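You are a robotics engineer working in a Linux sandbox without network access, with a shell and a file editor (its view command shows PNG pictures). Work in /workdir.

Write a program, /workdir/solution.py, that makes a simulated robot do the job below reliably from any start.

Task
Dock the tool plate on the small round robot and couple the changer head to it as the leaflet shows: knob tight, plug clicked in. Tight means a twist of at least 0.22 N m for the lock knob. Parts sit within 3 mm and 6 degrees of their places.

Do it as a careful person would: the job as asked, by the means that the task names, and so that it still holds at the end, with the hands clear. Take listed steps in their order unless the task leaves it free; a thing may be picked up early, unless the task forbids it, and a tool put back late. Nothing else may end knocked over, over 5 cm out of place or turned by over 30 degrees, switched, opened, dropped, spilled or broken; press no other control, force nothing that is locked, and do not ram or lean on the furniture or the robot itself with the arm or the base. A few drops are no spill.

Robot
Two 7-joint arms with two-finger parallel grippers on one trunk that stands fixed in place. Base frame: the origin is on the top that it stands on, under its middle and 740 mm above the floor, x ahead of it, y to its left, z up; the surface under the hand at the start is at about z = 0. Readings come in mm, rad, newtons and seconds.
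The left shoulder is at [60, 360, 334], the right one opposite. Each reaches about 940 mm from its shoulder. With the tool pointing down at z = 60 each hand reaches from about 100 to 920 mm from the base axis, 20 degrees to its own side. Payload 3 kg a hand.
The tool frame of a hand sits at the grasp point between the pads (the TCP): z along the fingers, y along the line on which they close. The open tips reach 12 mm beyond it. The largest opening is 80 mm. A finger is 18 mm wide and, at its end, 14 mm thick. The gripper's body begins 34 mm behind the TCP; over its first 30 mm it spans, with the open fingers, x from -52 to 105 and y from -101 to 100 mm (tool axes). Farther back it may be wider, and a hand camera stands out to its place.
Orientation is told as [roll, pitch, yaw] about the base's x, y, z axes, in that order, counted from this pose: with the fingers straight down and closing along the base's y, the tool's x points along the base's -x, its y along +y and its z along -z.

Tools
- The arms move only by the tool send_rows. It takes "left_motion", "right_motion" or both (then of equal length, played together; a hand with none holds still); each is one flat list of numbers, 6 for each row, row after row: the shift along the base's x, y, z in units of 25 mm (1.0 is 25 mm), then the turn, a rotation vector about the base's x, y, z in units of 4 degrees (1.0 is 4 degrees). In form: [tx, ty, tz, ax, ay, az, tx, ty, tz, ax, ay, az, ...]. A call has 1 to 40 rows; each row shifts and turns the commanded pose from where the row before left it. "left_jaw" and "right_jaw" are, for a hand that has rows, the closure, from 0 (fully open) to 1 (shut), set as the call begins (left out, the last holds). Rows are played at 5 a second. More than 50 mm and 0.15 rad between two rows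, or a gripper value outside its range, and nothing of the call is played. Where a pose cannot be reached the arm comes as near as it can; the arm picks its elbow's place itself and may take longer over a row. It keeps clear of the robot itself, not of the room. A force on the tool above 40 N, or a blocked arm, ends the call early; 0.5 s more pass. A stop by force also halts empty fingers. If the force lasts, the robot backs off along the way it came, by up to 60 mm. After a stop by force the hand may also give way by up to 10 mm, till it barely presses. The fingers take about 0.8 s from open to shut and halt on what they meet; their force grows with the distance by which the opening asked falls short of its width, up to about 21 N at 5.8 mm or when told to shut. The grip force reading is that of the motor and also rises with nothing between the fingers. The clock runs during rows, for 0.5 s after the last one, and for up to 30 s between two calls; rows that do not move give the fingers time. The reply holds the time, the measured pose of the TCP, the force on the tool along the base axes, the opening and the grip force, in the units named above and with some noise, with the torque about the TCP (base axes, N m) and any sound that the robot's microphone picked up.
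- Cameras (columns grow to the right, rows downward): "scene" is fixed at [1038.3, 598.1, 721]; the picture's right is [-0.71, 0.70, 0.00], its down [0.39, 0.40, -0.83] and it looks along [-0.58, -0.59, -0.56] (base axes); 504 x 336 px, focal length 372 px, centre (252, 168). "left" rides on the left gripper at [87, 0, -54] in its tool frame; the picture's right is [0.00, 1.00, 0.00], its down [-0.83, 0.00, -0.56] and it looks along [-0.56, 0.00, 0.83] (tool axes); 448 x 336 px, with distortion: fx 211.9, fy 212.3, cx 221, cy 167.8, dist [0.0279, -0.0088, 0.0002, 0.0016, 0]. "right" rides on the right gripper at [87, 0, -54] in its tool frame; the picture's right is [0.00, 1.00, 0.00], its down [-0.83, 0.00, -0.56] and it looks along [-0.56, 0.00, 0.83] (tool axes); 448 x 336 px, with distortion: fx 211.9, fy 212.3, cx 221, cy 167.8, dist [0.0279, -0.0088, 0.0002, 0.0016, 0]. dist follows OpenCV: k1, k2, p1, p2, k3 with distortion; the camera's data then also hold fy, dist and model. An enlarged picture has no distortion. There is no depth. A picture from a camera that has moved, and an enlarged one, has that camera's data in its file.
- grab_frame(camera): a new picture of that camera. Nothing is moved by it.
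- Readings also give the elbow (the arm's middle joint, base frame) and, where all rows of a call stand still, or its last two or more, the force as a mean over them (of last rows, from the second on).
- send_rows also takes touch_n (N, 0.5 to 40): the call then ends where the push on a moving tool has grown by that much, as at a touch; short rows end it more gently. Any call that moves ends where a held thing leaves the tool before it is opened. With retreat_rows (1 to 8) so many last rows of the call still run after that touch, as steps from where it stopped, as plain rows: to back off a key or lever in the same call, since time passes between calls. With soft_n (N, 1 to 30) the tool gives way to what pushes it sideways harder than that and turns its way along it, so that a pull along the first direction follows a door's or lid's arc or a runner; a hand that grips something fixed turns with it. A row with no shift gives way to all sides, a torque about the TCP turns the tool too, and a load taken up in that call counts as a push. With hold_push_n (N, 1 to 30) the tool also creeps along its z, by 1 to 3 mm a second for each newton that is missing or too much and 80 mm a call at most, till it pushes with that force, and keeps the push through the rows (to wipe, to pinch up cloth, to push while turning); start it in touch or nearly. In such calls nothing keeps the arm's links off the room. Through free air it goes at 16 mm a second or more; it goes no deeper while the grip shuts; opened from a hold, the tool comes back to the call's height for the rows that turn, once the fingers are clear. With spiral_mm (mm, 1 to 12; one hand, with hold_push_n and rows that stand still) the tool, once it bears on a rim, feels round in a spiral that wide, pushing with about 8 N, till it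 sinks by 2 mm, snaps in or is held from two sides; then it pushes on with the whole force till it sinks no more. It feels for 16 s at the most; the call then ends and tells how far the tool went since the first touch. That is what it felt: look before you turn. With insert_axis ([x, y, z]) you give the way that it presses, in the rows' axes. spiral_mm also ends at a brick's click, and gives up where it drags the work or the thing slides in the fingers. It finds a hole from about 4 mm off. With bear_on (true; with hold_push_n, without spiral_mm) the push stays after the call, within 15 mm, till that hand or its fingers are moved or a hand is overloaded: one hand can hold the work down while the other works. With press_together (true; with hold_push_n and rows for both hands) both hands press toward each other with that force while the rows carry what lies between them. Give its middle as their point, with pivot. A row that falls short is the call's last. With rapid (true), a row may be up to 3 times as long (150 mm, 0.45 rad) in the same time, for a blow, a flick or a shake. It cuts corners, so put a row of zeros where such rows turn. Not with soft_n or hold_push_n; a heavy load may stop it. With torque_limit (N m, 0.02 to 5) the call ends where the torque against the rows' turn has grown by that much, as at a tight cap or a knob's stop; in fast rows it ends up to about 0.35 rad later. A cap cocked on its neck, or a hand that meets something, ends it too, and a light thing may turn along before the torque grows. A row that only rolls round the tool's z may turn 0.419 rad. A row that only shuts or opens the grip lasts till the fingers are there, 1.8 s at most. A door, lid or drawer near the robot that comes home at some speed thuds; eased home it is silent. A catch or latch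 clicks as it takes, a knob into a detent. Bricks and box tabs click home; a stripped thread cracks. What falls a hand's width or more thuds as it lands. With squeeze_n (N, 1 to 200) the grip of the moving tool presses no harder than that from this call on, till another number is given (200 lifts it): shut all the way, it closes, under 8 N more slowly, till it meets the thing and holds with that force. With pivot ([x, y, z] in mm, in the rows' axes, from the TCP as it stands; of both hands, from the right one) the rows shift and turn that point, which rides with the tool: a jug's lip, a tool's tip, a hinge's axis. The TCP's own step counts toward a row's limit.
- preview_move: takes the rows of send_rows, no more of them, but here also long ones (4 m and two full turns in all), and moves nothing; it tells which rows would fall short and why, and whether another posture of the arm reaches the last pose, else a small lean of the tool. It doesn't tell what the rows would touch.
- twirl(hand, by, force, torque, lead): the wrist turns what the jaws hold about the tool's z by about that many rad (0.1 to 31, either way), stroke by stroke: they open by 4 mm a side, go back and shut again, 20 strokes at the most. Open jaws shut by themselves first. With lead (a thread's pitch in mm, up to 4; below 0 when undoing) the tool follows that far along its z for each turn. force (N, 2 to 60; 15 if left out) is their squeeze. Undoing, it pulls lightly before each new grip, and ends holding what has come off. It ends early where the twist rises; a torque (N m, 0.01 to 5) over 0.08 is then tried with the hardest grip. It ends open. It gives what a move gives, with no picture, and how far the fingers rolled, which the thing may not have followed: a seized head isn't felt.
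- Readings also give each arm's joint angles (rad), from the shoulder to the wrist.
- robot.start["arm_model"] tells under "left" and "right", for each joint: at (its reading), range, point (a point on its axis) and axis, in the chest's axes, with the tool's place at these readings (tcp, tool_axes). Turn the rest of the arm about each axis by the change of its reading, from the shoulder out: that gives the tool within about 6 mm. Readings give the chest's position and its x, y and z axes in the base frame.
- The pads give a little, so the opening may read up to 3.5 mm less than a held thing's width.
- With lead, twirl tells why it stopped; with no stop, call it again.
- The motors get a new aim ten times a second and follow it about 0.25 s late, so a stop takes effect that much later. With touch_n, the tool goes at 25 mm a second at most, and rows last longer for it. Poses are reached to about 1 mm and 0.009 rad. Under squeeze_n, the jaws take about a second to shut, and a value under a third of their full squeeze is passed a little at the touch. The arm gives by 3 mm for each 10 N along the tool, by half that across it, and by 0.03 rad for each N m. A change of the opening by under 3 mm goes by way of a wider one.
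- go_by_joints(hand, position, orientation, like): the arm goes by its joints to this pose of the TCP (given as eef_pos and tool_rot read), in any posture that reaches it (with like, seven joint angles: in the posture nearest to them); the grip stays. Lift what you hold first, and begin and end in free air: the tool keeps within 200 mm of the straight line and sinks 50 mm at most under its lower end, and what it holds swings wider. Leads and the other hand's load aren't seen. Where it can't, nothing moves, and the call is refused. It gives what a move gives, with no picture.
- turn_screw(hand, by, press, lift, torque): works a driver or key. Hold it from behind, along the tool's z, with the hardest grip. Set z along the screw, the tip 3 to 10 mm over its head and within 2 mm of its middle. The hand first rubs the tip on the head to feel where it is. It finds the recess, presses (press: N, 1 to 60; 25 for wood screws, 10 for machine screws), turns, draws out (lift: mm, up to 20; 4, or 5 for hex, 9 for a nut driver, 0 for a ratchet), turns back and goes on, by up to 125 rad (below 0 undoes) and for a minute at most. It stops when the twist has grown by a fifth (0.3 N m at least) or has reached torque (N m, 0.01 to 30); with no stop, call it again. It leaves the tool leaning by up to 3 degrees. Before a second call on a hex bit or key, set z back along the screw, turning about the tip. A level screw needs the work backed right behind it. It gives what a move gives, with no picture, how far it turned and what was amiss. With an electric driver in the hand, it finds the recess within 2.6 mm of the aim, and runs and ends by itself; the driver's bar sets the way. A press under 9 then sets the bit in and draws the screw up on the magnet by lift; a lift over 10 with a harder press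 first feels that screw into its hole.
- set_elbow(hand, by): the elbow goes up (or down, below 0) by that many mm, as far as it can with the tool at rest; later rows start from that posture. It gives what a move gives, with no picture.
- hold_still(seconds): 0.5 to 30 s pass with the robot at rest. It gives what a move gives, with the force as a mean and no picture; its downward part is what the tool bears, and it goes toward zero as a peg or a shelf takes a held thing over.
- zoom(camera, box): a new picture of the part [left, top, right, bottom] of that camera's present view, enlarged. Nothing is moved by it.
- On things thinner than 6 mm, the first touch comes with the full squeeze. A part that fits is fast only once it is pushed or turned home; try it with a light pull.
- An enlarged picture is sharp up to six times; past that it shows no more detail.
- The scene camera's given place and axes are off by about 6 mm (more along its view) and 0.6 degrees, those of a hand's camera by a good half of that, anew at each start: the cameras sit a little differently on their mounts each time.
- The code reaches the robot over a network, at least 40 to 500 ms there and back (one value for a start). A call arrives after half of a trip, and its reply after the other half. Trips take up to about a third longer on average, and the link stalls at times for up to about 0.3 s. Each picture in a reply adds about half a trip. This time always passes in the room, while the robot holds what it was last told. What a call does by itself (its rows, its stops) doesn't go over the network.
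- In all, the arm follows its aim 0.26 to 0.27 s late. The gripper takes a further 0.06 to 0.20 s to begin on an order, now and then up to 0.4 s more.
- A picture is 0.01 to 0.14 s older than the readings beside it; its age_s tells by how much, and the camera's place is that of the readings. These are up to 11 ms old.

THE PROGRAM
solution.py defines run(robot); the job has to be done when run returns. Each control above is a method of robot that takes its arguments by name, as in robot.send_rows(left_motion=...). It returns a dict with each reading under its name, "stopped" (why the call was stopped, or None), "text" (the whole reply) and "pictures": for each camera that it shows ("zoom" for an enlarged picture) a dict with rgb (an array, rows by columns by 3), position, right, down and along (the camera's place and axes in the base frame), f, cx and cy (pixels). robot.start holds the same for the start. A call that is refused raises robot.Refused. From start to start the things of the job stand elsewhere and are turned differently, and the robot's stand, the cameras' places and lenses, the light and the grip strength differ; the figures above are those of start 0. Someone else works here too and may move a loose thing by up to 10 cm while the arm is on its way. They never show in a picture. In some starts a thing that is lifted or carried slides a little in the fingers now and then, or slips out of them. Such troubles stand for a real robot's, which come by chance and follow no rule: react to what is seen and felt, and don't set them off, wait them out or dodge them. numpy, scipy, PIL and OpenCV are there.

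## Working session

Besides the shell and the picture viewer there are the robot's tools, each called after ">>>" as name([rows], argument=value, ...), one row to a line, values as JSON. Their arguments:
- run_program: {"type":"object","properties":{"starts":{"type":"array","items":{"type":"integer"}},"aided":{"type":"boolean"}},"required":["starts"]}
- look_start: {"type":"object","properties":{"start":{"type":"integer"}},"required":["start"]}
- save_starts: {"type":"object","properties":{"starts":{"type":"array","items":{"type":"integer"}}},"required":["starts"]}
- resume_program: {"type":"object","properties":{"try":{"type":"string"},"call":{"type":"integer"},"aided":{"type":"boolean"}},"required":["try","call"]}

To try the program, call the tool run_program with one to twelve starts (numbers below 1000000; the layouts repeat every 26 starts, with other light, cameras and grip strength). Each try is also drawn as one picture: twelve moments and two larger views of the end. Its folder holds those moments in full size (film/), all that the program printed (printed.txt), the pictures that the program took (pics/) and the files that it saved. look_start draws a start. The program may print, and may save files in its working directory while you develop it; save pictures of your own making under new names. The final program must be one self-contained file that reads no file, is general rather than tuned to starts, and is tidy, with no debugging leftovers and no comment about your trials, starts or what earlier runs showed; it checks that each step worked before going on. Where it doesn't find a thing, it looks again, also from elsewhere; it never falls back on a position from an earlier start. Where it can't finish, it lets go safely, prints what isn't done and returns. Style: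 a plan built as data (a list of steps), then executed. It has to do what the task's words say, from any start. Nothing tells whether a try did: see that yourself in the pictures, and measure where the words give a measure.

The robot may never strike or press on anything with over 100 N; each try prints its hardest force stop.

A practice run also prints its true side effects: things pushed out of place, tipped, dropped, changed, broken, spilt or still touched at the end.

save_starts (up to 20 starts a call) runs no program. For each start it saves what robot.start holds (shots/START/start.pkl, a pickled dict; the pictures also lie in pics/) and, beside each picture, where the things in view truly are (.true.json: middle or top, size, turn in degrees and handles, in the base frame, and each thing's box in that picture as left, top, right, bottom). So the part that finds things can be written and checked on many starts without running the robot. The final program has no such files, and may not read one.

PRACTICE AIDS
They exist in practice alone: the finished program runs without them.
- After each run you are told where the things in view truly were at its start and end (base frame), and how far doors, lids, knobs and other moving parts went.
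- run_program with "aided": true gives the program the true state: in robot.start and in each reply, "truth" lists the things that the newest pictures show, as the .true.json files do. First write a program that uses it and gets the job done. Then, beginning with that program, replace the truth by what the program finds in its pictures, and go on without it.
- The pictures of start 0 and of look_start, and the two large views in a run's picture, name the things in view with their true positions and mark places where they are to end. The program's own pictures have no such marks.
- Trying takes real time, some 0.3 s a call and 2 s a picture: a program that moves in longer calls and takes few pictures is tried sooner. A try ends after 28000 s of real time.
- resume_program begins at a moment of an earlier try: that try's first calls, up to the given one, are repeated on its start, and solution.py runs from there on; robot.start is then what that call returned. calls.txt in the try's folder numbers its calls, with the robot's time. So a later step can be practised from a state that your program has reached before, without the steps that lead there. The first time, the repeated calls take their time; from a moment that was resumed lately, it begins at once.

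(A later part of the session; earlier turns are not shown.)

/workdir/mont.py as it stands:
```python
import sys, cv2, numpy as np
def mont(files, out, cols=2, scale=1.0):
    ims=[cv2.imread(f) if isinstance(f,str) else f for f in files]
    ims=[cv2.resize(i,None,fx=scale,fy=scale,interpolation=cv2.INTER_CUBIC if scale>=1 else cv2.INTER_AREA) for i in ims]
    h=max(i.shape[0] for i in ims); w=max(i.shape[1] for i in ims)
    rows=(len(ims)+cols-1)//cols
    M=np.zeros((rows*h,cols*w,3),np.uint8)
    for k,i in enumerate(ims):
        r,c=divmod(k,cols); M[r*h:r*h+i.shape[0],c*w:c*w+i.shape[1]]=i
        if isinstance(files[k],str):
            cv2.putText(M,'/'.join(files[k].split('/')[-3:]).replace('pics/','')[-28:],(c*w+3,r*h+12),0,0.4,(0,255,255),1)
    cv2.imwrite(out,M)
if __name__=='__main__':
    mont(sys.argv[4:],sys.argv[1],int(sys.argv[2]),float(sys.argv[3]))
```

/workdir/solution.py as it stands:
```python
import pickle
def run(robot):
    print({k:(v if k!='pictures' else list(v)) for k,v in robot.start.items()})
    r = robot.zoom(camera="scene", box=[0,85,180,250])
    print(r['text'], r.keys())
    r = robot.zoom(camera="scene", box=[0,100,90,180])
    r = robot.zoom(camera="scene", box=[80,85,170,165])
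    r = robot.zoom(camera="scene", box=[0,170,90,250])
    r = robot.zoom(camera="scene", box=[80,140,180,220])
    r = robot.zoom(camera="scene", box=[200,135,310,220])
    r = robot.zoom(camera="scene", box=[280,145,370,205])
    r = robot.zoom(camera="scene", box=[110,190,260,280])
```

View /workdir/v/a.png

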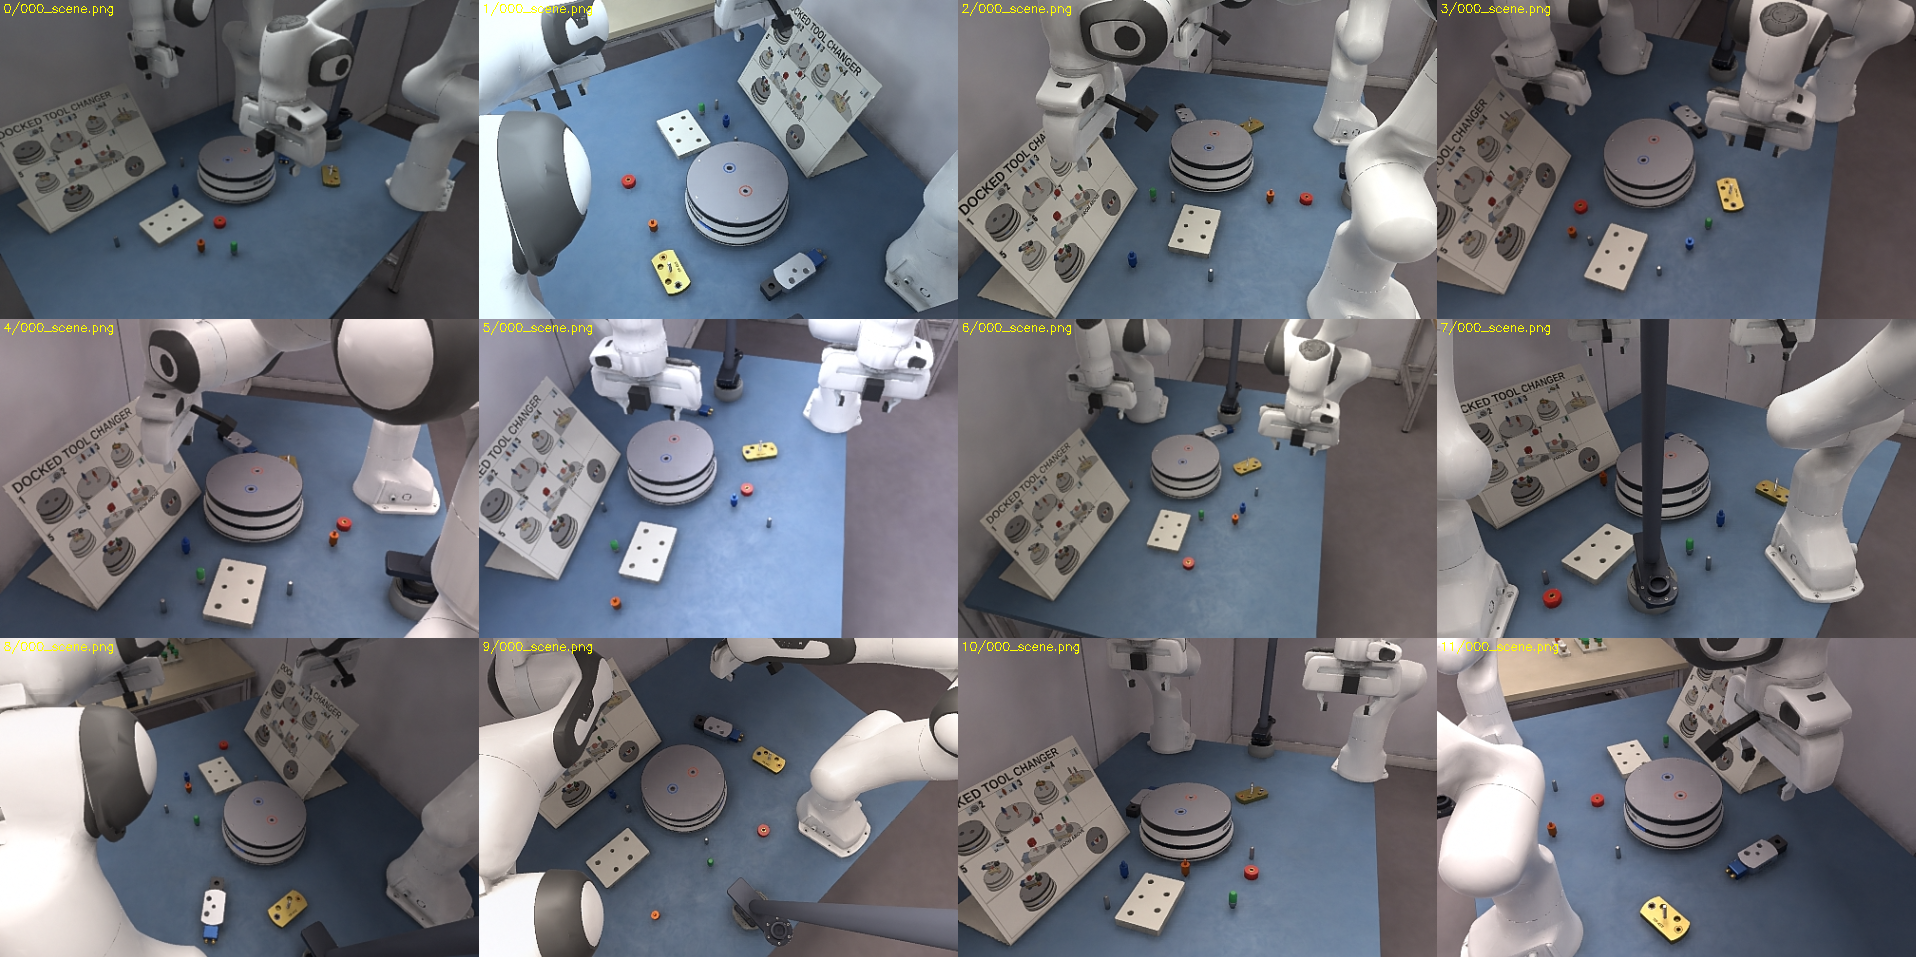

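View /workdir/v/b.png

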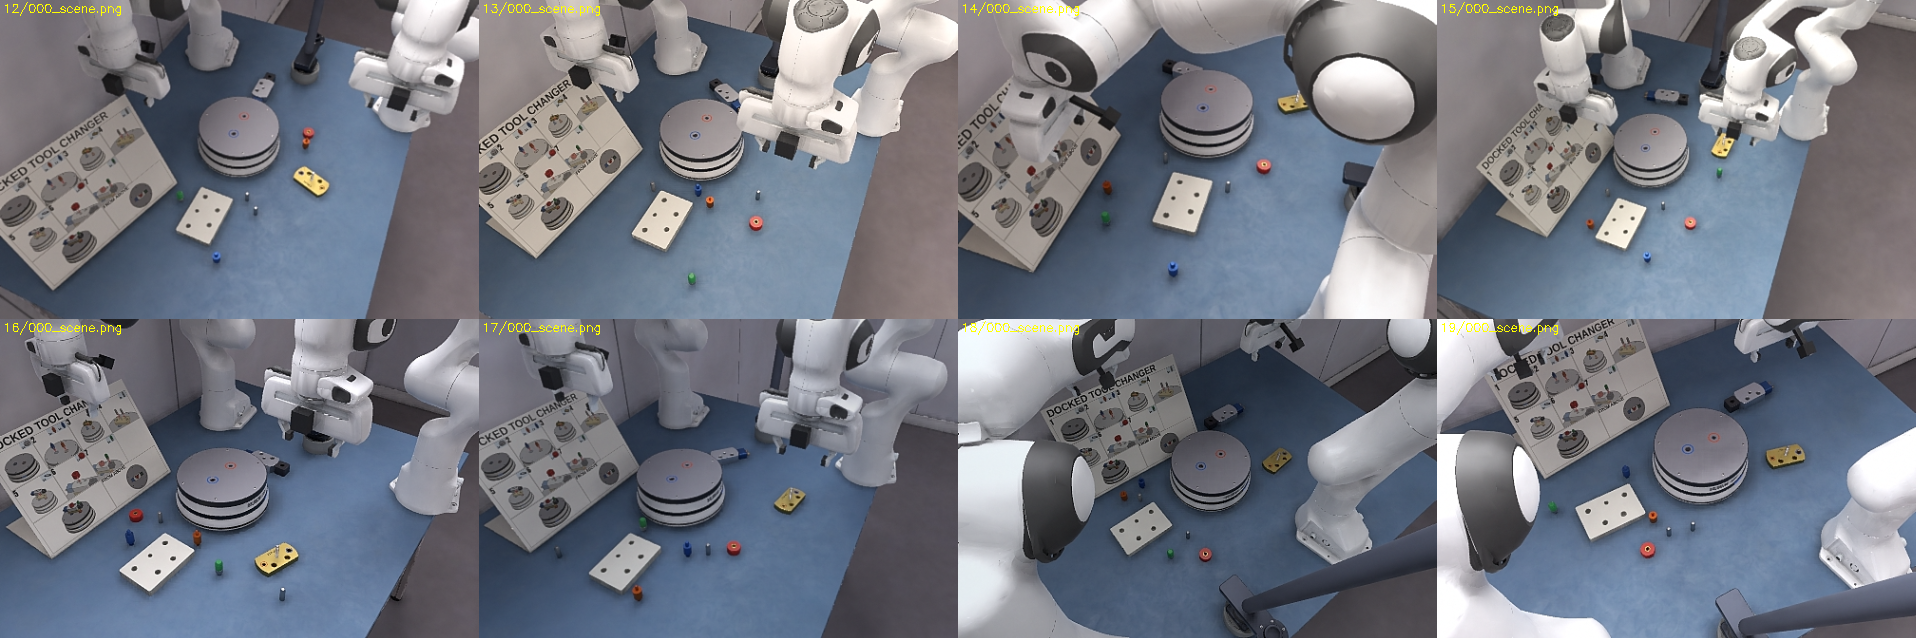

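```bash
cd /workdir; mkdir -p dev; cat > dev/lib0.py <<'EOF'
import numpy as np, cv2, pickle, os, time
from scipy.spatial.transform import Rotation as Rot
R0=np.diag([-1.,1,-1])
def rot_of(rpy): return Rot.from_euler('xyz',rpy).as_matrix()@R0
def down(yaw_deg,pitch=0,roll=0):
    return Rot.from_euler('z',yaw_deg,degrees=True).as_matrix()@Rot.from_euler('xy',[roll,pitch],degrees=True).as_matrix()@R0
class B:
    def __init__(s,robot):
        s.r=robot; s.last=dict(robot.start); s.log=[]
    def call(s,name,**k):
        r=getattr(s.r,name)(**k)
        s.last.update(r)
        return r
    def pose(s,h): return np.array(s.last[h+'_eef_pos']),rot_of(s.last[h+'_tool_rot'])
    def move(s,h,p,R=None,step=45,jaw=None,rest=1,verbose=True,**k):
        p0,Ra=s.pose(h)
        if R is None: R=Ra
        d=np.array(p)-p0; w=Rot.from_matrix(R@Ra.T).as_rotvec()
        n=int(max(1,np.ceil(np.linalg.norm(d)/step),np.ceil(np.linalg.norm(w)/0.14)))
        row=list(d/n/25)+list(np.degrees(w)/n/4)
        kw={h+'_motion':[float(x) for x in row*n+[0]*6*rest]}
        if jaw is not None: kw[h+'_jaw']=jaw
        r=s.call('send_rows',**kw,**k)
        p1,R1=s.pose(h)
        if verbose: print('move',h,np.round(p,1),'err',np.round(p1-p,1),np.round(np.degrees(Rot.from_matrix(R1@R.T).as_rotvec()),2),r['stopped'],'F',r[h+'_force'],'w',r[h+'_gripper_width'],list(r.get('pictures',{})),r['time_s'])
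        return r
    def zoom_at(s,h,P,half,tag=''):
        p,R=s.pose(h)
        c=p+R@np.array([87,0,-54.]); ax=R@np.array([[0,1,0],[-.827,0,-.562],[-.562,0,.827]]).T
        q=ax.T@(np.array(P)-c); u=221+212*q[0]/q[2]; v=168+212*q[1]/q[2]
        hh=max(28,half*212/q[2]); 
        box=[u-hh*4/3,v-hh,u+hh*4/3,v+hh]
        box=[int(round(x)) for x in [max(0,box[0]),max(0,box[1]),min(448,box[2]),min(336,box[3])]]
        r=s.r.zoom(camera=h,box=box)
        s.log.append(dict(tag=tag,h=h,p=p,R=R,box=box,pic=r['pictures']['zoom']))
        return r
    def grab(s,cam,tag=''):
        r=s.r.grab_frame(camera=cam)
        h=cam if cam!='scene' else 'left'
        p,R=s.pose(h)
        s.log.append(dict(tag=tag,h=cam,p=p,R=R,box=None,pic=r['pictures'][cam]))
        return r
    def look_pose(s,P,yaw,dist,pitch=0):
        R=down(yaw,pitch)
        c=np.array(P)-dist*(R@np.array([-.562,0,.827]))
        return c-R@np.array([87,0,-54.]),R
    def save(s): pickle.dump(s.log,open('log.pkl','wb'))
def truth(robot,name):
    return [t for t in robot.start['truth'] if name in t['name']]
EOF
cat > dev/e1.py <<'EOF'
def run(robot):
    b=B(robot)
    print(os.getcwd(), os.listdir('.'))
    p=robot.start['pictures']['left']; print({k:v for k,v in p.items() if k!='rgb'})
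    plate=np.array(truth(robot,'plate')[0]['centre']); head=np.array(truth(robot,'head')[0]['centre'])
    rob=np.array(truth(robot,'round')[0]['centre'])
    r=b.move('right',[450,-450,400]); print(r['text'])
    r=b.grab('right'); print(r['text'], r.keys())
    # plate
    for yaw,pitch in [(0,0),(-60,0),(60,0),(0,30),(90,30)]:
        p,R=b.look_pose(plate-[0,0,10],yaw,230,pitch)
        b.move('left',p,R); b.zoom_at('left',plate-[0,0,5],52,'plate')
    b.move('left',[507,152,260],down(0))
    for yaw,pitch in [(0,0),(-60,0),(60,0),(0,30)]:
        p,R=b.look_pose(rob+[0,0,50],yaw,200,pitch)
        b.move('left',p,R); b.zoom_at('left',rob+[0,0,50],45,'rob')
    b.grab('left','rob')
    for yaw,pitch in [(0,30),(-90,30),(-90,0),(-45,0)]:
        p,R=b.look_pose(head,yaw,270,pitch)
        b.move('left',p,R); b.zoom_at('left',head,75,'head'); b.zoom_at('left',head,30,'head')
    b.move('left',[500,152,280],down(0))
    for nm,i in [('plug',0),('blue',0),('pin',1),('pin',0),('orange',0),('knob',0)]:
        c=np.array(truth(robot,nm)[i]['centre'])
        if c[1]>0:
            p,R=b.look_pose(c,0,170,0); b.move('left',p,R); b.zoom_at('left',c,20,nm)
        else:
            p,R=b.look_pose(c,-45,300,0); b.move('left',p+[0,0,0],R); b.zoom_at('left',c,20,nm)
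    b.save()
EOF
cat dev/lib0.py dev/e1.py > solution.py
```

```text
(no output)
```

>>> run_program(starts=[3], aided=true)

```text
start 3: the program ran to its end; ended at 55 s after 47 calls; force stops 0; side effects: none; picture: runs/003_start3/film.png
truly, at the start (base frame, mm): blue rest post middle [689.0, 96.0, 25.0], turned -78.0 degrees; orange rest post middle [754.0, -186.0, 25.0], turned -28.0 degrees; oval tool plate middle [507.0, 152.0, 27.0], turned -153.0 degrees; guide pin middle [757.0, -137.0, 18.0], turned -165.0 degrees; guide pin middle [776.0, 49.0, 18.0], turned -31.0 degrees; changer head middle [269.0, -46.0, 13.0], turned 54.0 degrees; lock knob middle [672.0, -208.0, 9.0], turned 147.0 degrees; code plug middle [620.0, 123.0, 22.0], turned -131.0 degrees; leaflet middle [741.0, -386.0, 133.0], turned -173.0 degrees; small round robot middle [500.0, -80.0, 50.0], turned -180.0 degrees; peg holder middle [770.0, -60.0, 9.0], turned -180.0 degrees
truly, at the end (base frame, mm): blue rest post middle [689.0, 96.0, 25.0], turned -78.0 degrees; orange rest post middle [754.0, -186.0, 25.0], turned -28.0 degrees; oval tool plate middle [507.0, 152.0, 27.0], turned -153.0 degrees; guide pin middle [757.0, -137.0, 18.0], turned -165.0 degrees; guide pin middle [776.0, 49.0, 18.0], turned -31.0 degrees; changer head middle [269.0, -46.0, 13.0], turned 54.0 degrees; lock knob middle [672.0, -208.0, 9.0], turned 147.0 degrees; code plug middle [620.0, 123.0, 22.0], turned -131.0 degrees; small round robot middle [500.0, -80.0, 50.0], turned -180.0 degrees; peg holder middle [770.0, -60.0, 9.0], turned -180.0 degrees; leaflet middle [741.0, -386.0, 133.0], turned -173.0 degrees
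 [3.316, -4.363]
chest position: [0.1, -0.1, 334.1]
chest axes: [[1.0, -0.0002, 0.0], [0.0002, 1.0, 0.0], [0.0, 0.0, 1.0]]
taken dict_keys(['stopped', 'text', 'taken', 'truth', 'pictures'])
move left [464.7 152.  153.2] err [-0.2  0.6  0.7] [0. 0. 0.] None F [0.0, -0.8, -0.2] w 80.2 [] 4.0
move left [485.9 188.6 153.2] err [-0.2  0.1 -0.6] [-0.1  -0.06  0.01] None F [0.1, 0.1, -0.2] w 80.2 [] 6.5
move left [485.9 115.4 153.2] err [ 0.  -1.5 -0.5] [ 0.09  0.15 -0.07] None F [-0.7, -1.0, 0.3] w 80.2 [] 10.5
move left [538.5 152.  156.1] err [-0.1  0.6  0.4] [-0.1   0.02  0.  ] None F [0.6, -0.2, -0.1] w 80.2 [] 13.3
move left [507.  183.5 156.1] err [-0.8 -0.1  0.3] [-0.02 -0.    0.24] None F [0.5, -0.1, 0.4] w 80.2 [] 16.7
move left [507 152 260] err [ 1.6  0.  -0.1] [ 0.11 -0.23 -0.11] None F [0.1, -0.6, 0.3] w 80.2 [] 20.1
move left [474.6 -80.  211.4] err [-1.3 -0.1 -1.5] [-0.23  0.29  0.  ] None F [0.3, 0.0, -0.3] w 80.2 [] 22.1
move left [487.3 -58.  211.4] err [ 0.5 -0.1  1. ] [-0.1  -0.06  0.13] None F [-0.3, 0.0, 0.5] w 80.2 [] 24.6
move left [ 487.3 -102.   211.4] err [ 0.4  1.4 -0.6] [ 0.04  0.31 -0.13] None F [0.2, -0.3, -0.4] w 80.2 [] 28.6
move left [533.7 -80.  209.2] err [ 0.1  0.  -0.2] [-0.1  -0.09  0.06] None F [-0.7, 0.7, 0.0] w 80.2 [] 31.4
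move left [297.6 -46.  192. ] err [-1.   0.9  0.1] [-0.1  -0.21  0.17] None F [0.5, -0.2, 0.4] w 80.2 [] 33.7
move left [269.  -74.6 192. ] err [ 0.5 -1.9  0.2] [ 0.19 -0.   -0.3 ] None F [-0.4, -0.2, -0.2] w 80.2 [] 37.2
move left [269.   18.7 182.3] err [ 1. -0.  0.] [0.   0.   0.33] None F [-0.5, -0.8, -0.3] w 80.2 [] 39.2
move left [ 2.232e+02 -2.000e-01  1.823e+02] err [-0.5  0.1  0.2] [ 0.16 -0.   -0.32] None F [0.0, -0.3, -0.1] w 80.2 [] 41.5
move left [500 152 280] err [ 0.6  0.3 -0.6] [-0.11  0.11  0.11] None F [0.2, 0.2, -0.3] w 80.2 [] 44.2
move left [611.5 123.  108.6] err [-0.3 -2.  -0.2] [-0.11 -0.06  0.11] None F [0.2, -0.3, -0.1] w 80.2 [] 46.1
move left [680.5  96.  111.6] err [-0.2  0.7  0.3] [-0.11 -0.06  0.11] None F [0.7, -0.3, -0.5] w 80.2 [] 47.4
move left [767.5  49.  104.6] err [0.6 0.4 1.2] [ 0.29 -0.   -0.4 ] None F [0.5, 0.7, -0.2] w 80.2 [] 49.0
move left [699.3 -79.3 212.1] err [-1.8 -0.6 -0. ] [-0.08 -0.08  0.14] None F [0.6, -0.7, -0.3] w 80.2 [] 51.2
move left [ 696.3 -128.3  219.1] err [-0.   1.8 -1.7] [0.   0.   0.19] None F [0.0, -0.6, 0.4] w 80.2 [] 53.0
move left [ 614.3 -150.3  203.1] err [ 0.3 -1.9  1. ] [ 0.08 -0.08 -0.03] None F [0.7, 0.2, 0.2] w 80.2 [] 54.6
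```

```bash
cd /workdir; head -c 3500 runs/003_start3/printed.txt; ls runs/003_start3 runs/003_start3/pics; python3 mont.py v/a.png 3 1.4 $(ls runs/003_start3/pics/*zoom.png | head -9);  python3 mont.py v/b.png 3 1.4 $(ls runs/003_start3/pics/*zoom.png | tail -n +10 | head -8); python3 mont.py v/c.png 3 1.4 $(ls runs/003_start3/pics/*zoom.png | tail -n +18)
```

```text
/workdir/runs/003_start3 ['.link', 'solution.py', 'printed.txt', 'pics']
{'position': array([499.4, 187.2, 357.9]), 'right': array([ 8.e-04,  1.e+00, -3.e-04]), 'down': array([ 8.270e-01, -5.000e-04,  5.621e-01]), 'along': array([ 5.621e-01, -7.000e-04, -8.270e-01]), 'f': 211.9, 'cx': 221.0, 'cy': 167.8, 'fy': 212.3, 'dist': array([ 0.0279, -0.0088,  0.0002,  0.0016,  0.    ]), 'model': 'radial', 'age_s': 0.046}
move right [ 450 -450  400] err [ 0.  -0.5  0.7] [ 0.   -0.11  0.  ] None F [-0.3, 0.3, -0.1] w 79.9 [] 2.0
time_s: 2.0
left_eef_pos: [586.6, 188.0, 304.4]
left_tool_rot: [0.0, 0.0, 0.0]
left_force: [0.7, 0.2, -0.4]
left_ft_torque: [0.0, -0.03, -0.01]
left_gripper_width: 80.2
left_grasp_force: 0.0
left_joint angles: [0.23, 0.045, 0.087, 2.086, -0.005, 1.011, 0.319]
left_elbow: [152.0, 330.0, 645.3]
right_eef_pos: [450.0, -450.5, 400.7]
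right_tool_rot: [0.0, -0.002, 0.0]
right_force: [-0.3, 0.3, -0.1]
right_ft_torque: [0.01, 0.01, 0.01]
right_gripper_width: 79.9
right_grasp_force: 0.1
right_joint angles: [-0.082, -0.503, -0.126, 2.391, -0.063, 1.25, -0.173]
right_elbow: [-19.1, -364.8, 651.3]
right joints allow a turn about the tool's z of: [3.316, -4.363]
chest position: [0.1, -0.1, 334.1]
chest axes: [[1.0, -0.0002, 0.0], [0.0002, 1.0, 0.0], [0.0, 0.0, 1.0]]
taken dict_keys(['stopped', 'text', 'taken', 'truth', 'pictures'])
move left [464.7 152.  153.2] err [-0.2  0.6  0.7] [0. 0. 0.] None F [0.0, -0.8, -0.2] w 80.2 [] 4.0
move left [485.9 188.6 153.2] err [-0.2  0.1 -0.6] [-0.1  -0.06  0.01] None F [0.1, 0.1, -0.2] w 80.2 [] 6.5
move left [485.9 115.4 153.2] err [ 0.  -1.5 -0.5] [ 0.09  0.15 -0.07] None F [-0.7, -1.0, 0.3] w 80.2 [] 10.5
move left [538.5 152.  156.1] err [-0.1  0.6  0.4] [-0.1   0.02  0.  ] None F [0.6, -0.2, -0.1] w 80.2 [] 13.3
move left [507.  183.5 156.1] err [-0.8 -0.1  0.3] [-0.02 -0.    0.24] None F [0.5, -0.1, 0.4] w 80.2 [] 16.7
move left [507 152 260] err [ 1.6  0.  -0.1] [ 0.11 -0.23 -0.11] None F [0.1, -0.6, 0.3] w 80.2 [] 20.1
move left [474.6 -80.  211.4] err [-1.3 -0.1 -1.5] [-0.23  0.29  0.  ] None F [0.3, 0.0, -0.3] w 80.2 [] 22.1
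move left [487.3 -58.  211.4] err [ 0.5 -0.1  1. ] [-0.1  -0.06  0.13] None F [-0.3, 0.0, 0.5] w 80.2 [] 24.6
move left [ 487.3 -102.   211.4] err [ 0.4  1.4 -0.6] [ 0.04  0.31 -0.13] None F [0.2, -0.3, -0.4] w 80.2 [] 28.6
move left [533.7 -80.  209.2] err [ 0.1  0.  -0.2] [-0.1  -0.09  0.06] None F [-0.7, 0.7, 0.0] w 80.2 [] 31.4
move left [297.6 -46.  192. ] err [-1.   0.9  0.1] [-0.1  -0.21  0.17] None F [0.5, -0.2, 0.4] w 80.2 [] 33.7
move left [269.  -74.6 192. ] err [ 0.5 -1.9  0.2] [ 0.19 -0.   -0.3 ] None F [-0.4, -0.2, -0.2] w 80.2 [] 37.2
move left [269.   18.7 182.3] err [ 1. -0.  0.] [0.   0.   0.33] None F [-0.5, -0.8, -0.3] w 80.2 [] 39.2
move left [ 2.232e+02 -2.000e-01  1.823e+02] err [-0.5  0.1  0.2] [ 0.16 -0.   -0.32] None F [0.0, -0.3, -0.1] w 80.2 [] 41.5
move left [500 152 280] err [ 0.6  0.3 -0.6] [-0.11  0.11  0.11] None F [0.2, 0.2, -0.3] w 80.2 [] 44.2
move left [611.5 123.  108.6] err [-0.3 -2.  -0.2] [-0.11 -0.06  0.11] None F [0.2, -0.3, -0.1] w 80.2 [] 46.1
move left [680.5  96.  111.6] err [-0.2  0.7  0.3] [-0.11 -0.06  0.11] None F [0.7, -0.3, -0.5] w 80.2 [] 47.4
move left [767.5  49.  104.6] err [0.6 0.4 1.2] [ 0.29 -0.   -0.4 ] None F [0.5, 0.7, -0.2] w 80.2 [] 49.0
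move left [699.3 -79.3 212.1] err [-1.8 -0.6 -0. ] [-0.08 -0.08  0.14] None F [0.6, -0.7, -0.3] w 80.2 [] 51.2
move left [ 696.3 -128.3  219.1] err [-0.   1.8 -1.7] [0.runs/003_start3:
calls.txt
film
film.png
log.pkl
pics
printed.txt
solution.py

runs/003_start3/pics:
000_left.json
000_left.png
000_right.json
000_right.png
000_scene.json
000_scene.png
002_right.json
002_right.png
004_zoom.json
004_zoom.png
007_zoom.json
007_zoom.png
009_zoom.json
009_zoom.png
012_zoom.json
012_zoom.png
014_zoom.json
014_zoom.png
018_zoom.json
018_zoom.png
020_zoom.json
020_zoom.png
023_zoom.json
023_zoom.png
025_zoom.json
025_zoom.png
026_left.json
026_left.png
029_zoom.json
029_zoom.png
030_zoom.json
030_zoom.png
032_zoom.json
032_zoom.png
033_zoom.json
033_zoom.png
036_zoom.json
036_zoom.png
037_zoom.json
037_zoom.png
039_zoom.json
039_zoom.png
040_zoom.json
040_zoom.png
044_zoom.json
044_zoom.png
046_zoom.json
046_zoom.png
048_zoom.json
048_zoom.png
051_zoom.json
051_zoom.png
053_zoom.json
053_zoom.png
055_zoom.json
055_zoom.png
```

View /workdir/v/a.png

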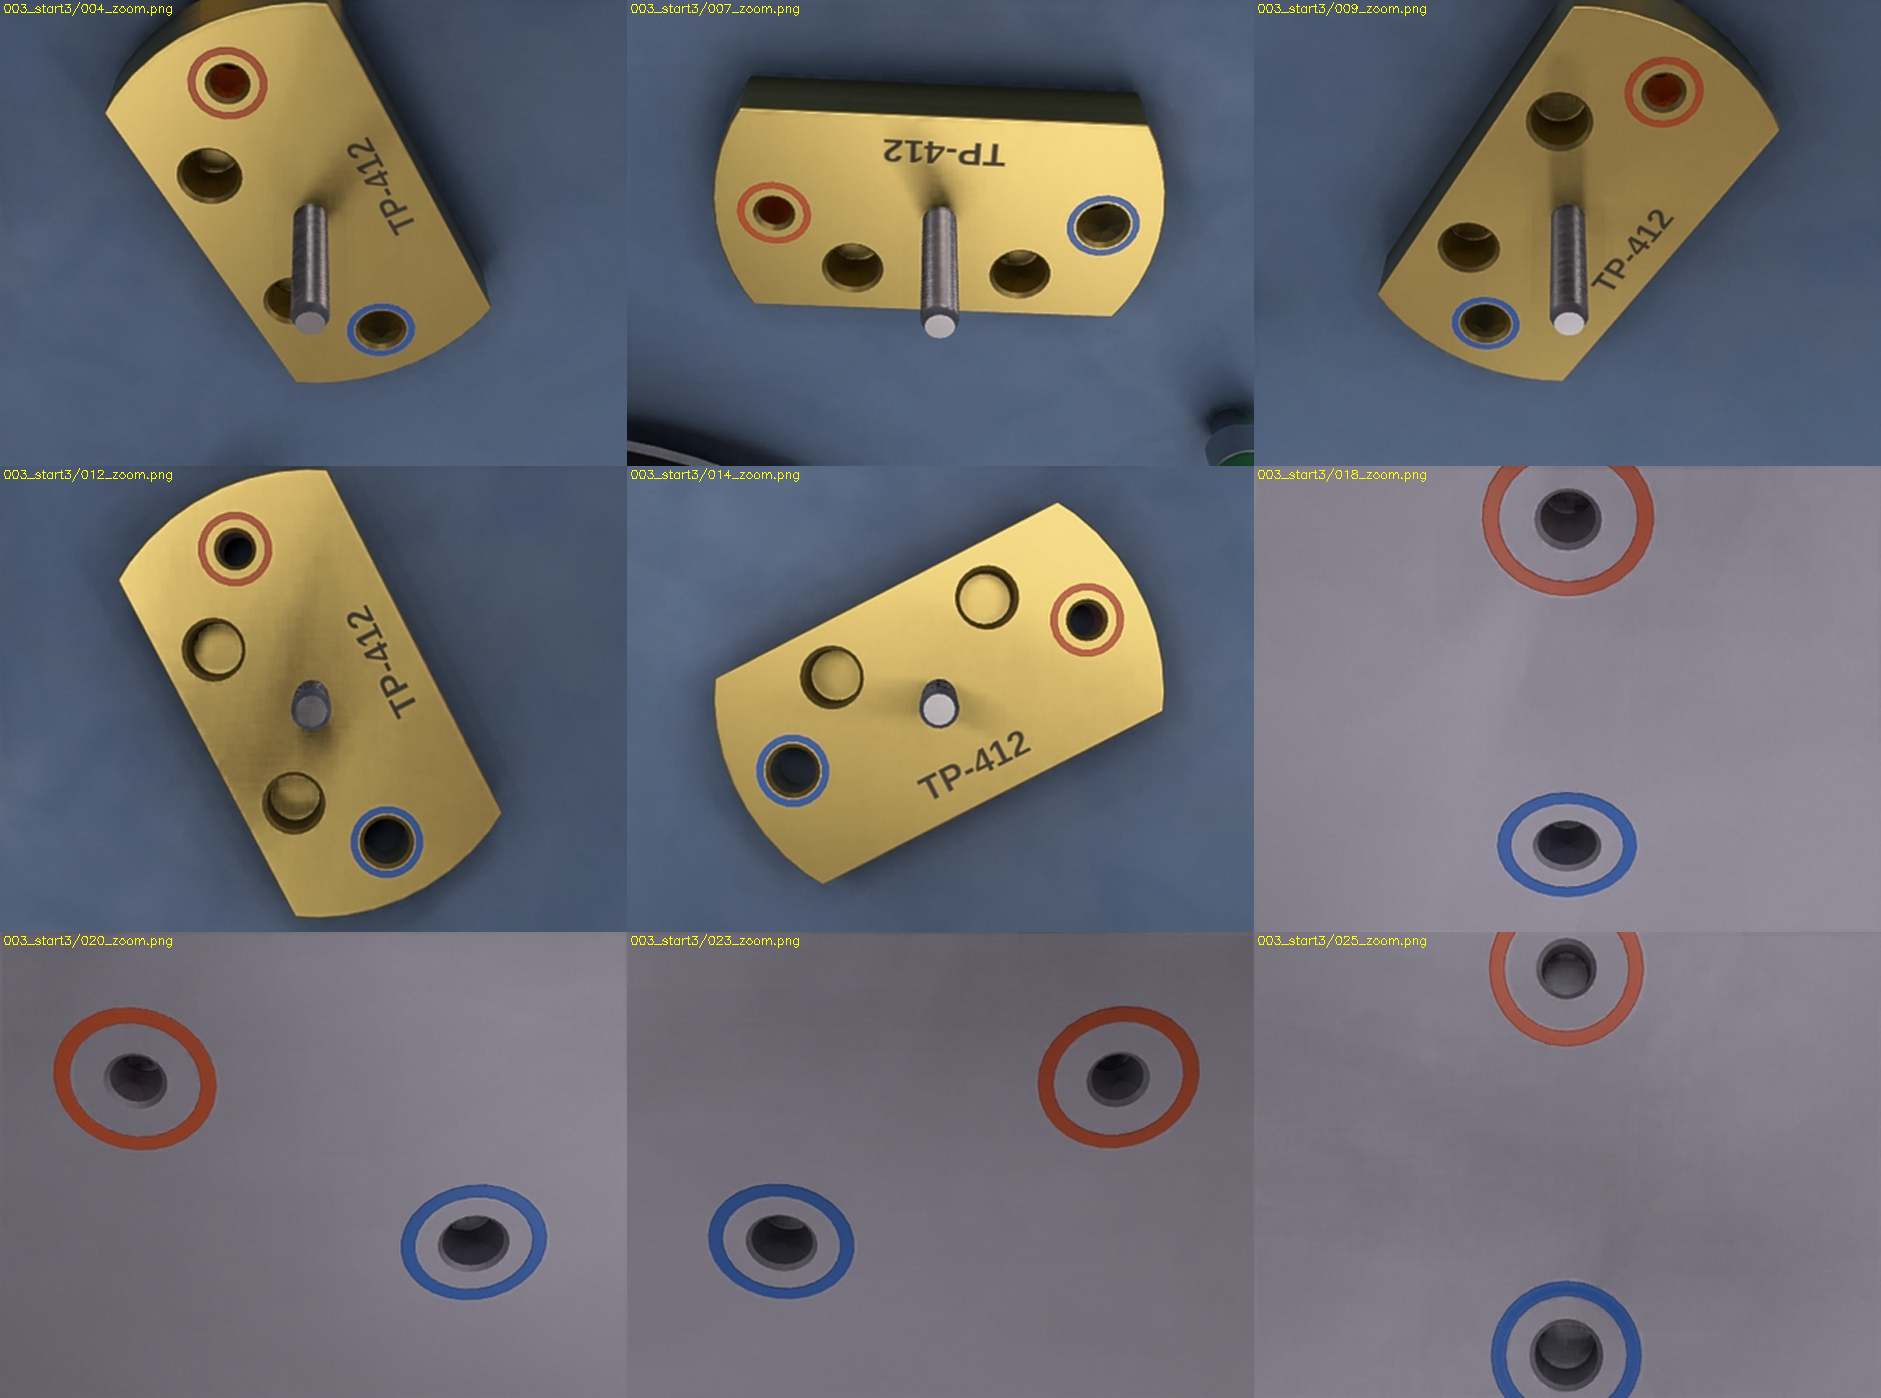

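View /workdir/v/b.png

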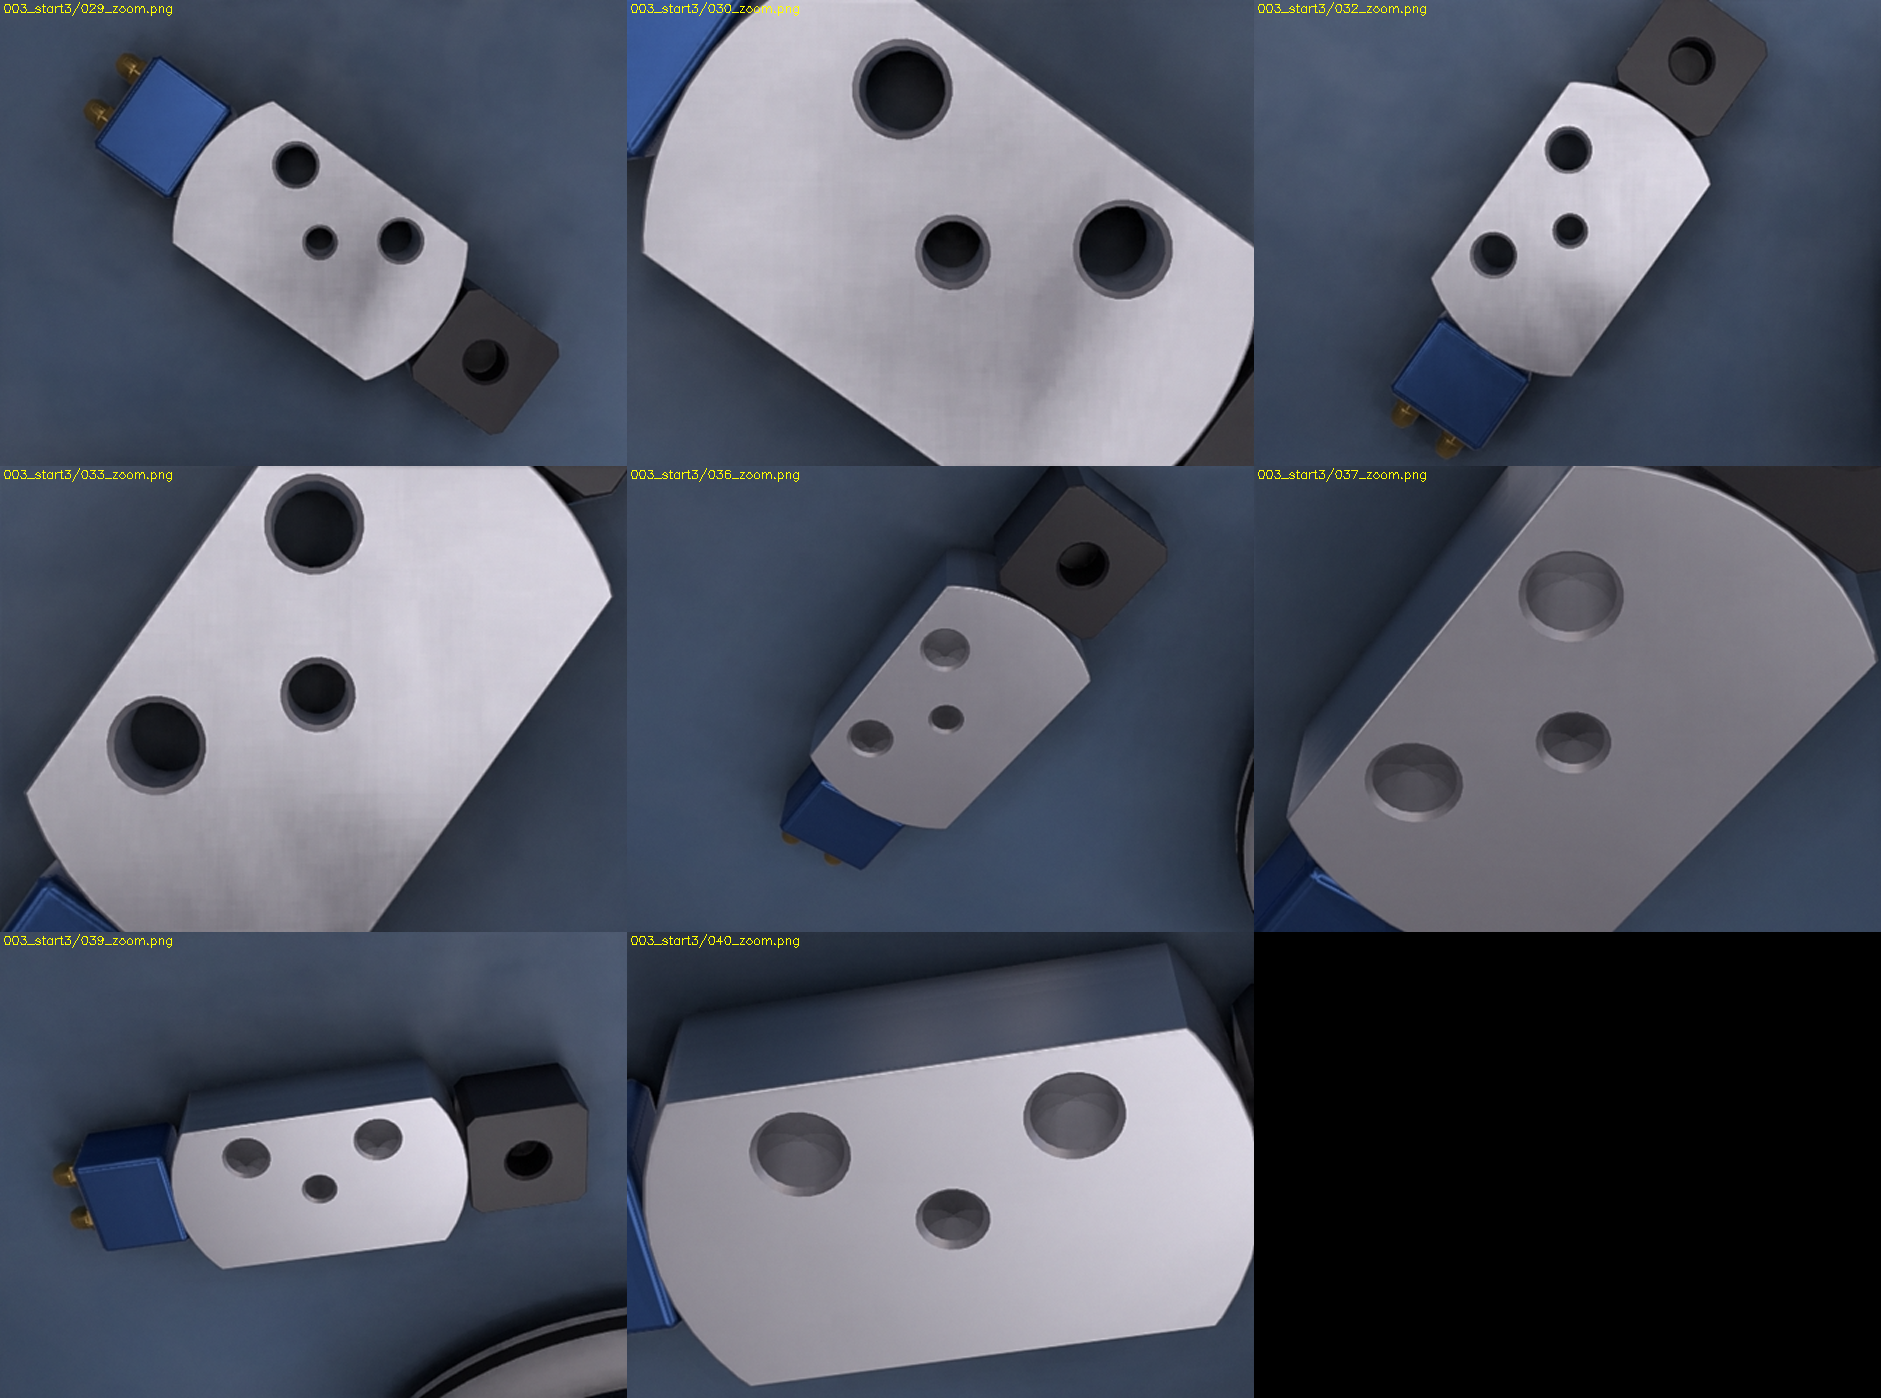

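View /workdir/v/c.png

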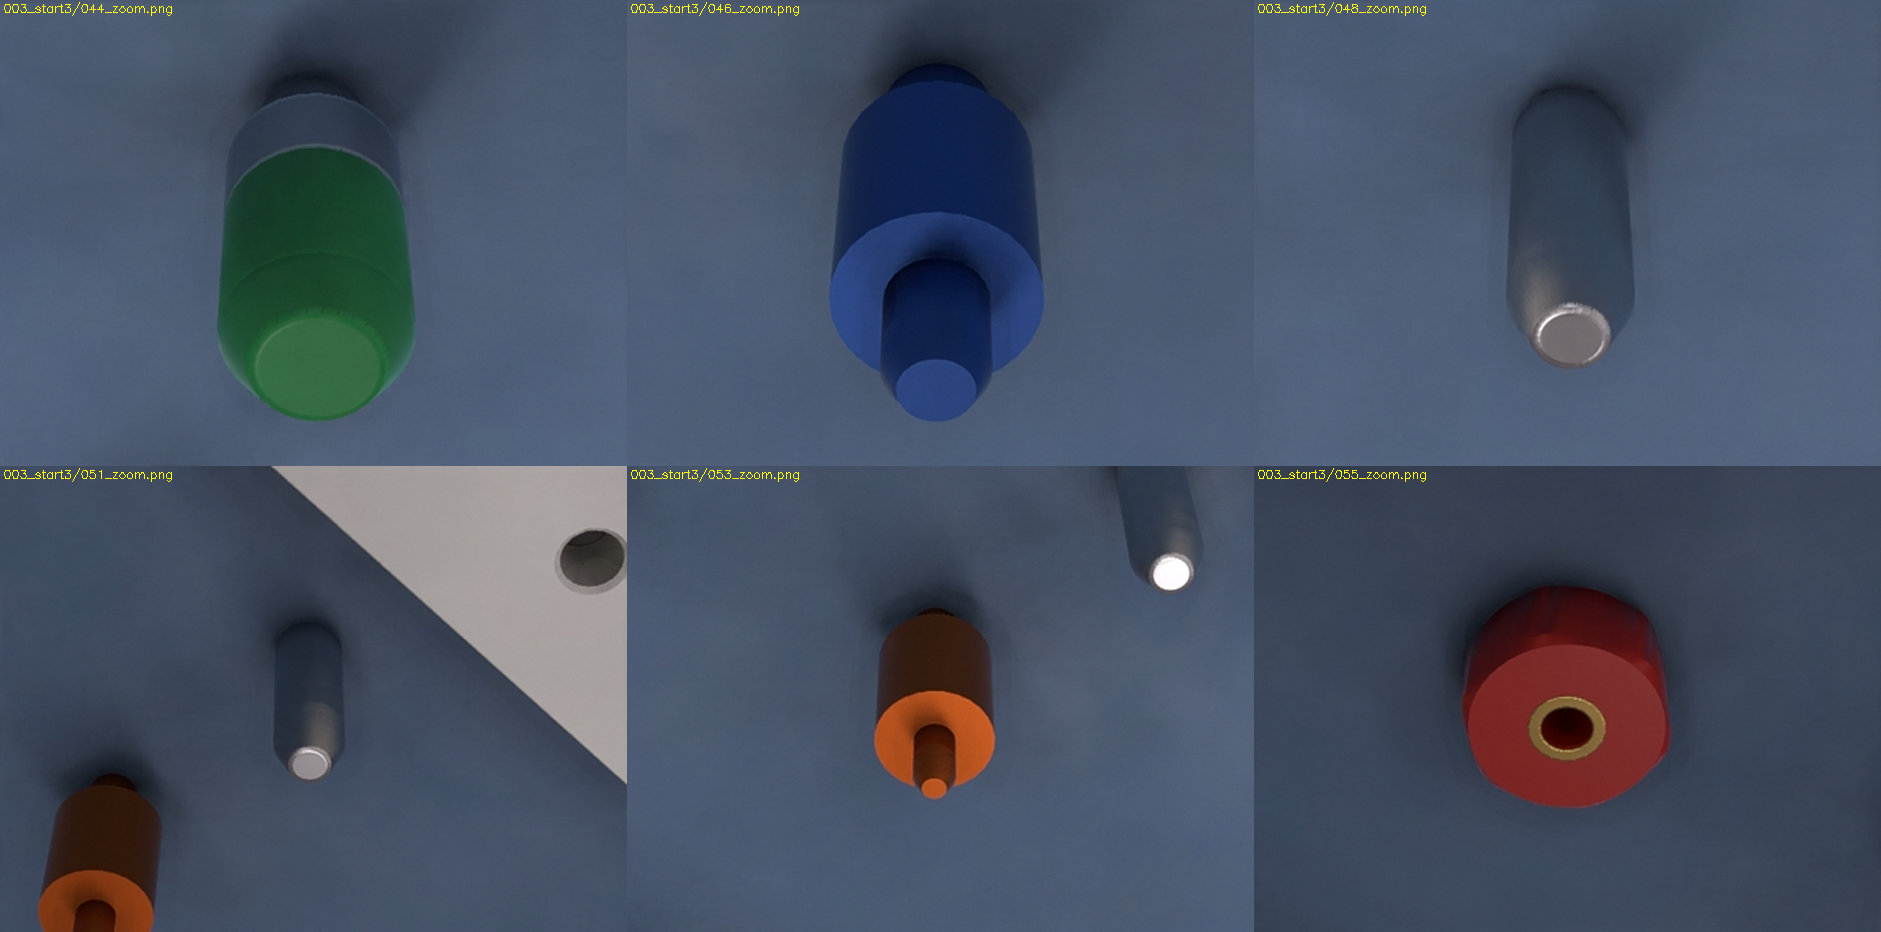

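```bash
cd /workdir; cat > dev/e2.py <<'EOF'
def run(robot):
    b=B(robot)
    b.move('right',[450,-450,400])
    tgt=np.array([520,100,200.])
    b.move('left',tgt,down(0),rest=0)
    for i in range(3):
        r=b.call('hold_still',seconds=0.5); print('hold',r['left_eef_pos'],r['left_tool_rot'],r['left_force'],r['left_ft_torque'])
    for i in range(3):
        r=b.call('send_rows',left_motion=[0]*6); print('zero',r['left_eef_pos'],r['left_tool_rot'],r['time_s'])
    for i in range(4):
        b.move('left',tgt,down(0),rest=0)
    for d in [(.3,0,0)]*4+[(-.3,0,0)]*4+[(0,.3,0)]*4+[(0,-.3,0)]*4+[(0,0,-2)]*3+[(0,0,-10)]*3+[(0,0,10)]*2:
        p0=b.pose('left')[0]
        r=b.call('send_rows',left_motion=[x/25 for x in d]+[0,0,0]); print(d,np.round(b.pose('left')[0]-p0,1),r['left_eef_pos'],r['left_tool_rot'])
    for t in [[600,150,150],[450,250,180],[650,0,250]]:
        for i in range(4): b.move('left',t,down(30),rest=0)
    # side views
    for nm,i in [('plug',0),('blue',0),('pin',1),('plate',0)]:
        c=np.array(truth(robot,nm)[i]['centre'])
        p,R=b.look_pose(c,-80,270,-38); b.move('left',p+[0,0,120],R); 
        p,R=b.look_pose(c,-80,270,-38); b.move('left',p+[0,0,40],R); b.zoom_at('left',c,20 if nm!='plate' else 50,nm)
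    b.move('left',[600,100,300],down(0))
    b.move('left',[600,100,300],down(0),jaw=1,rest=5)
    b.grab('left')
    r=robot.zoom(camera='left',box=[165,220,277,304])
    for j in [0.85,0.7,0.5,0.3,0]:
        b.move('left',[600,100,300],down(0),jaw=j,rest=5)
    b.save()
EOF
cat dev/lib0.py dev/e2.py > solution.py
```

```text
(no output)
```

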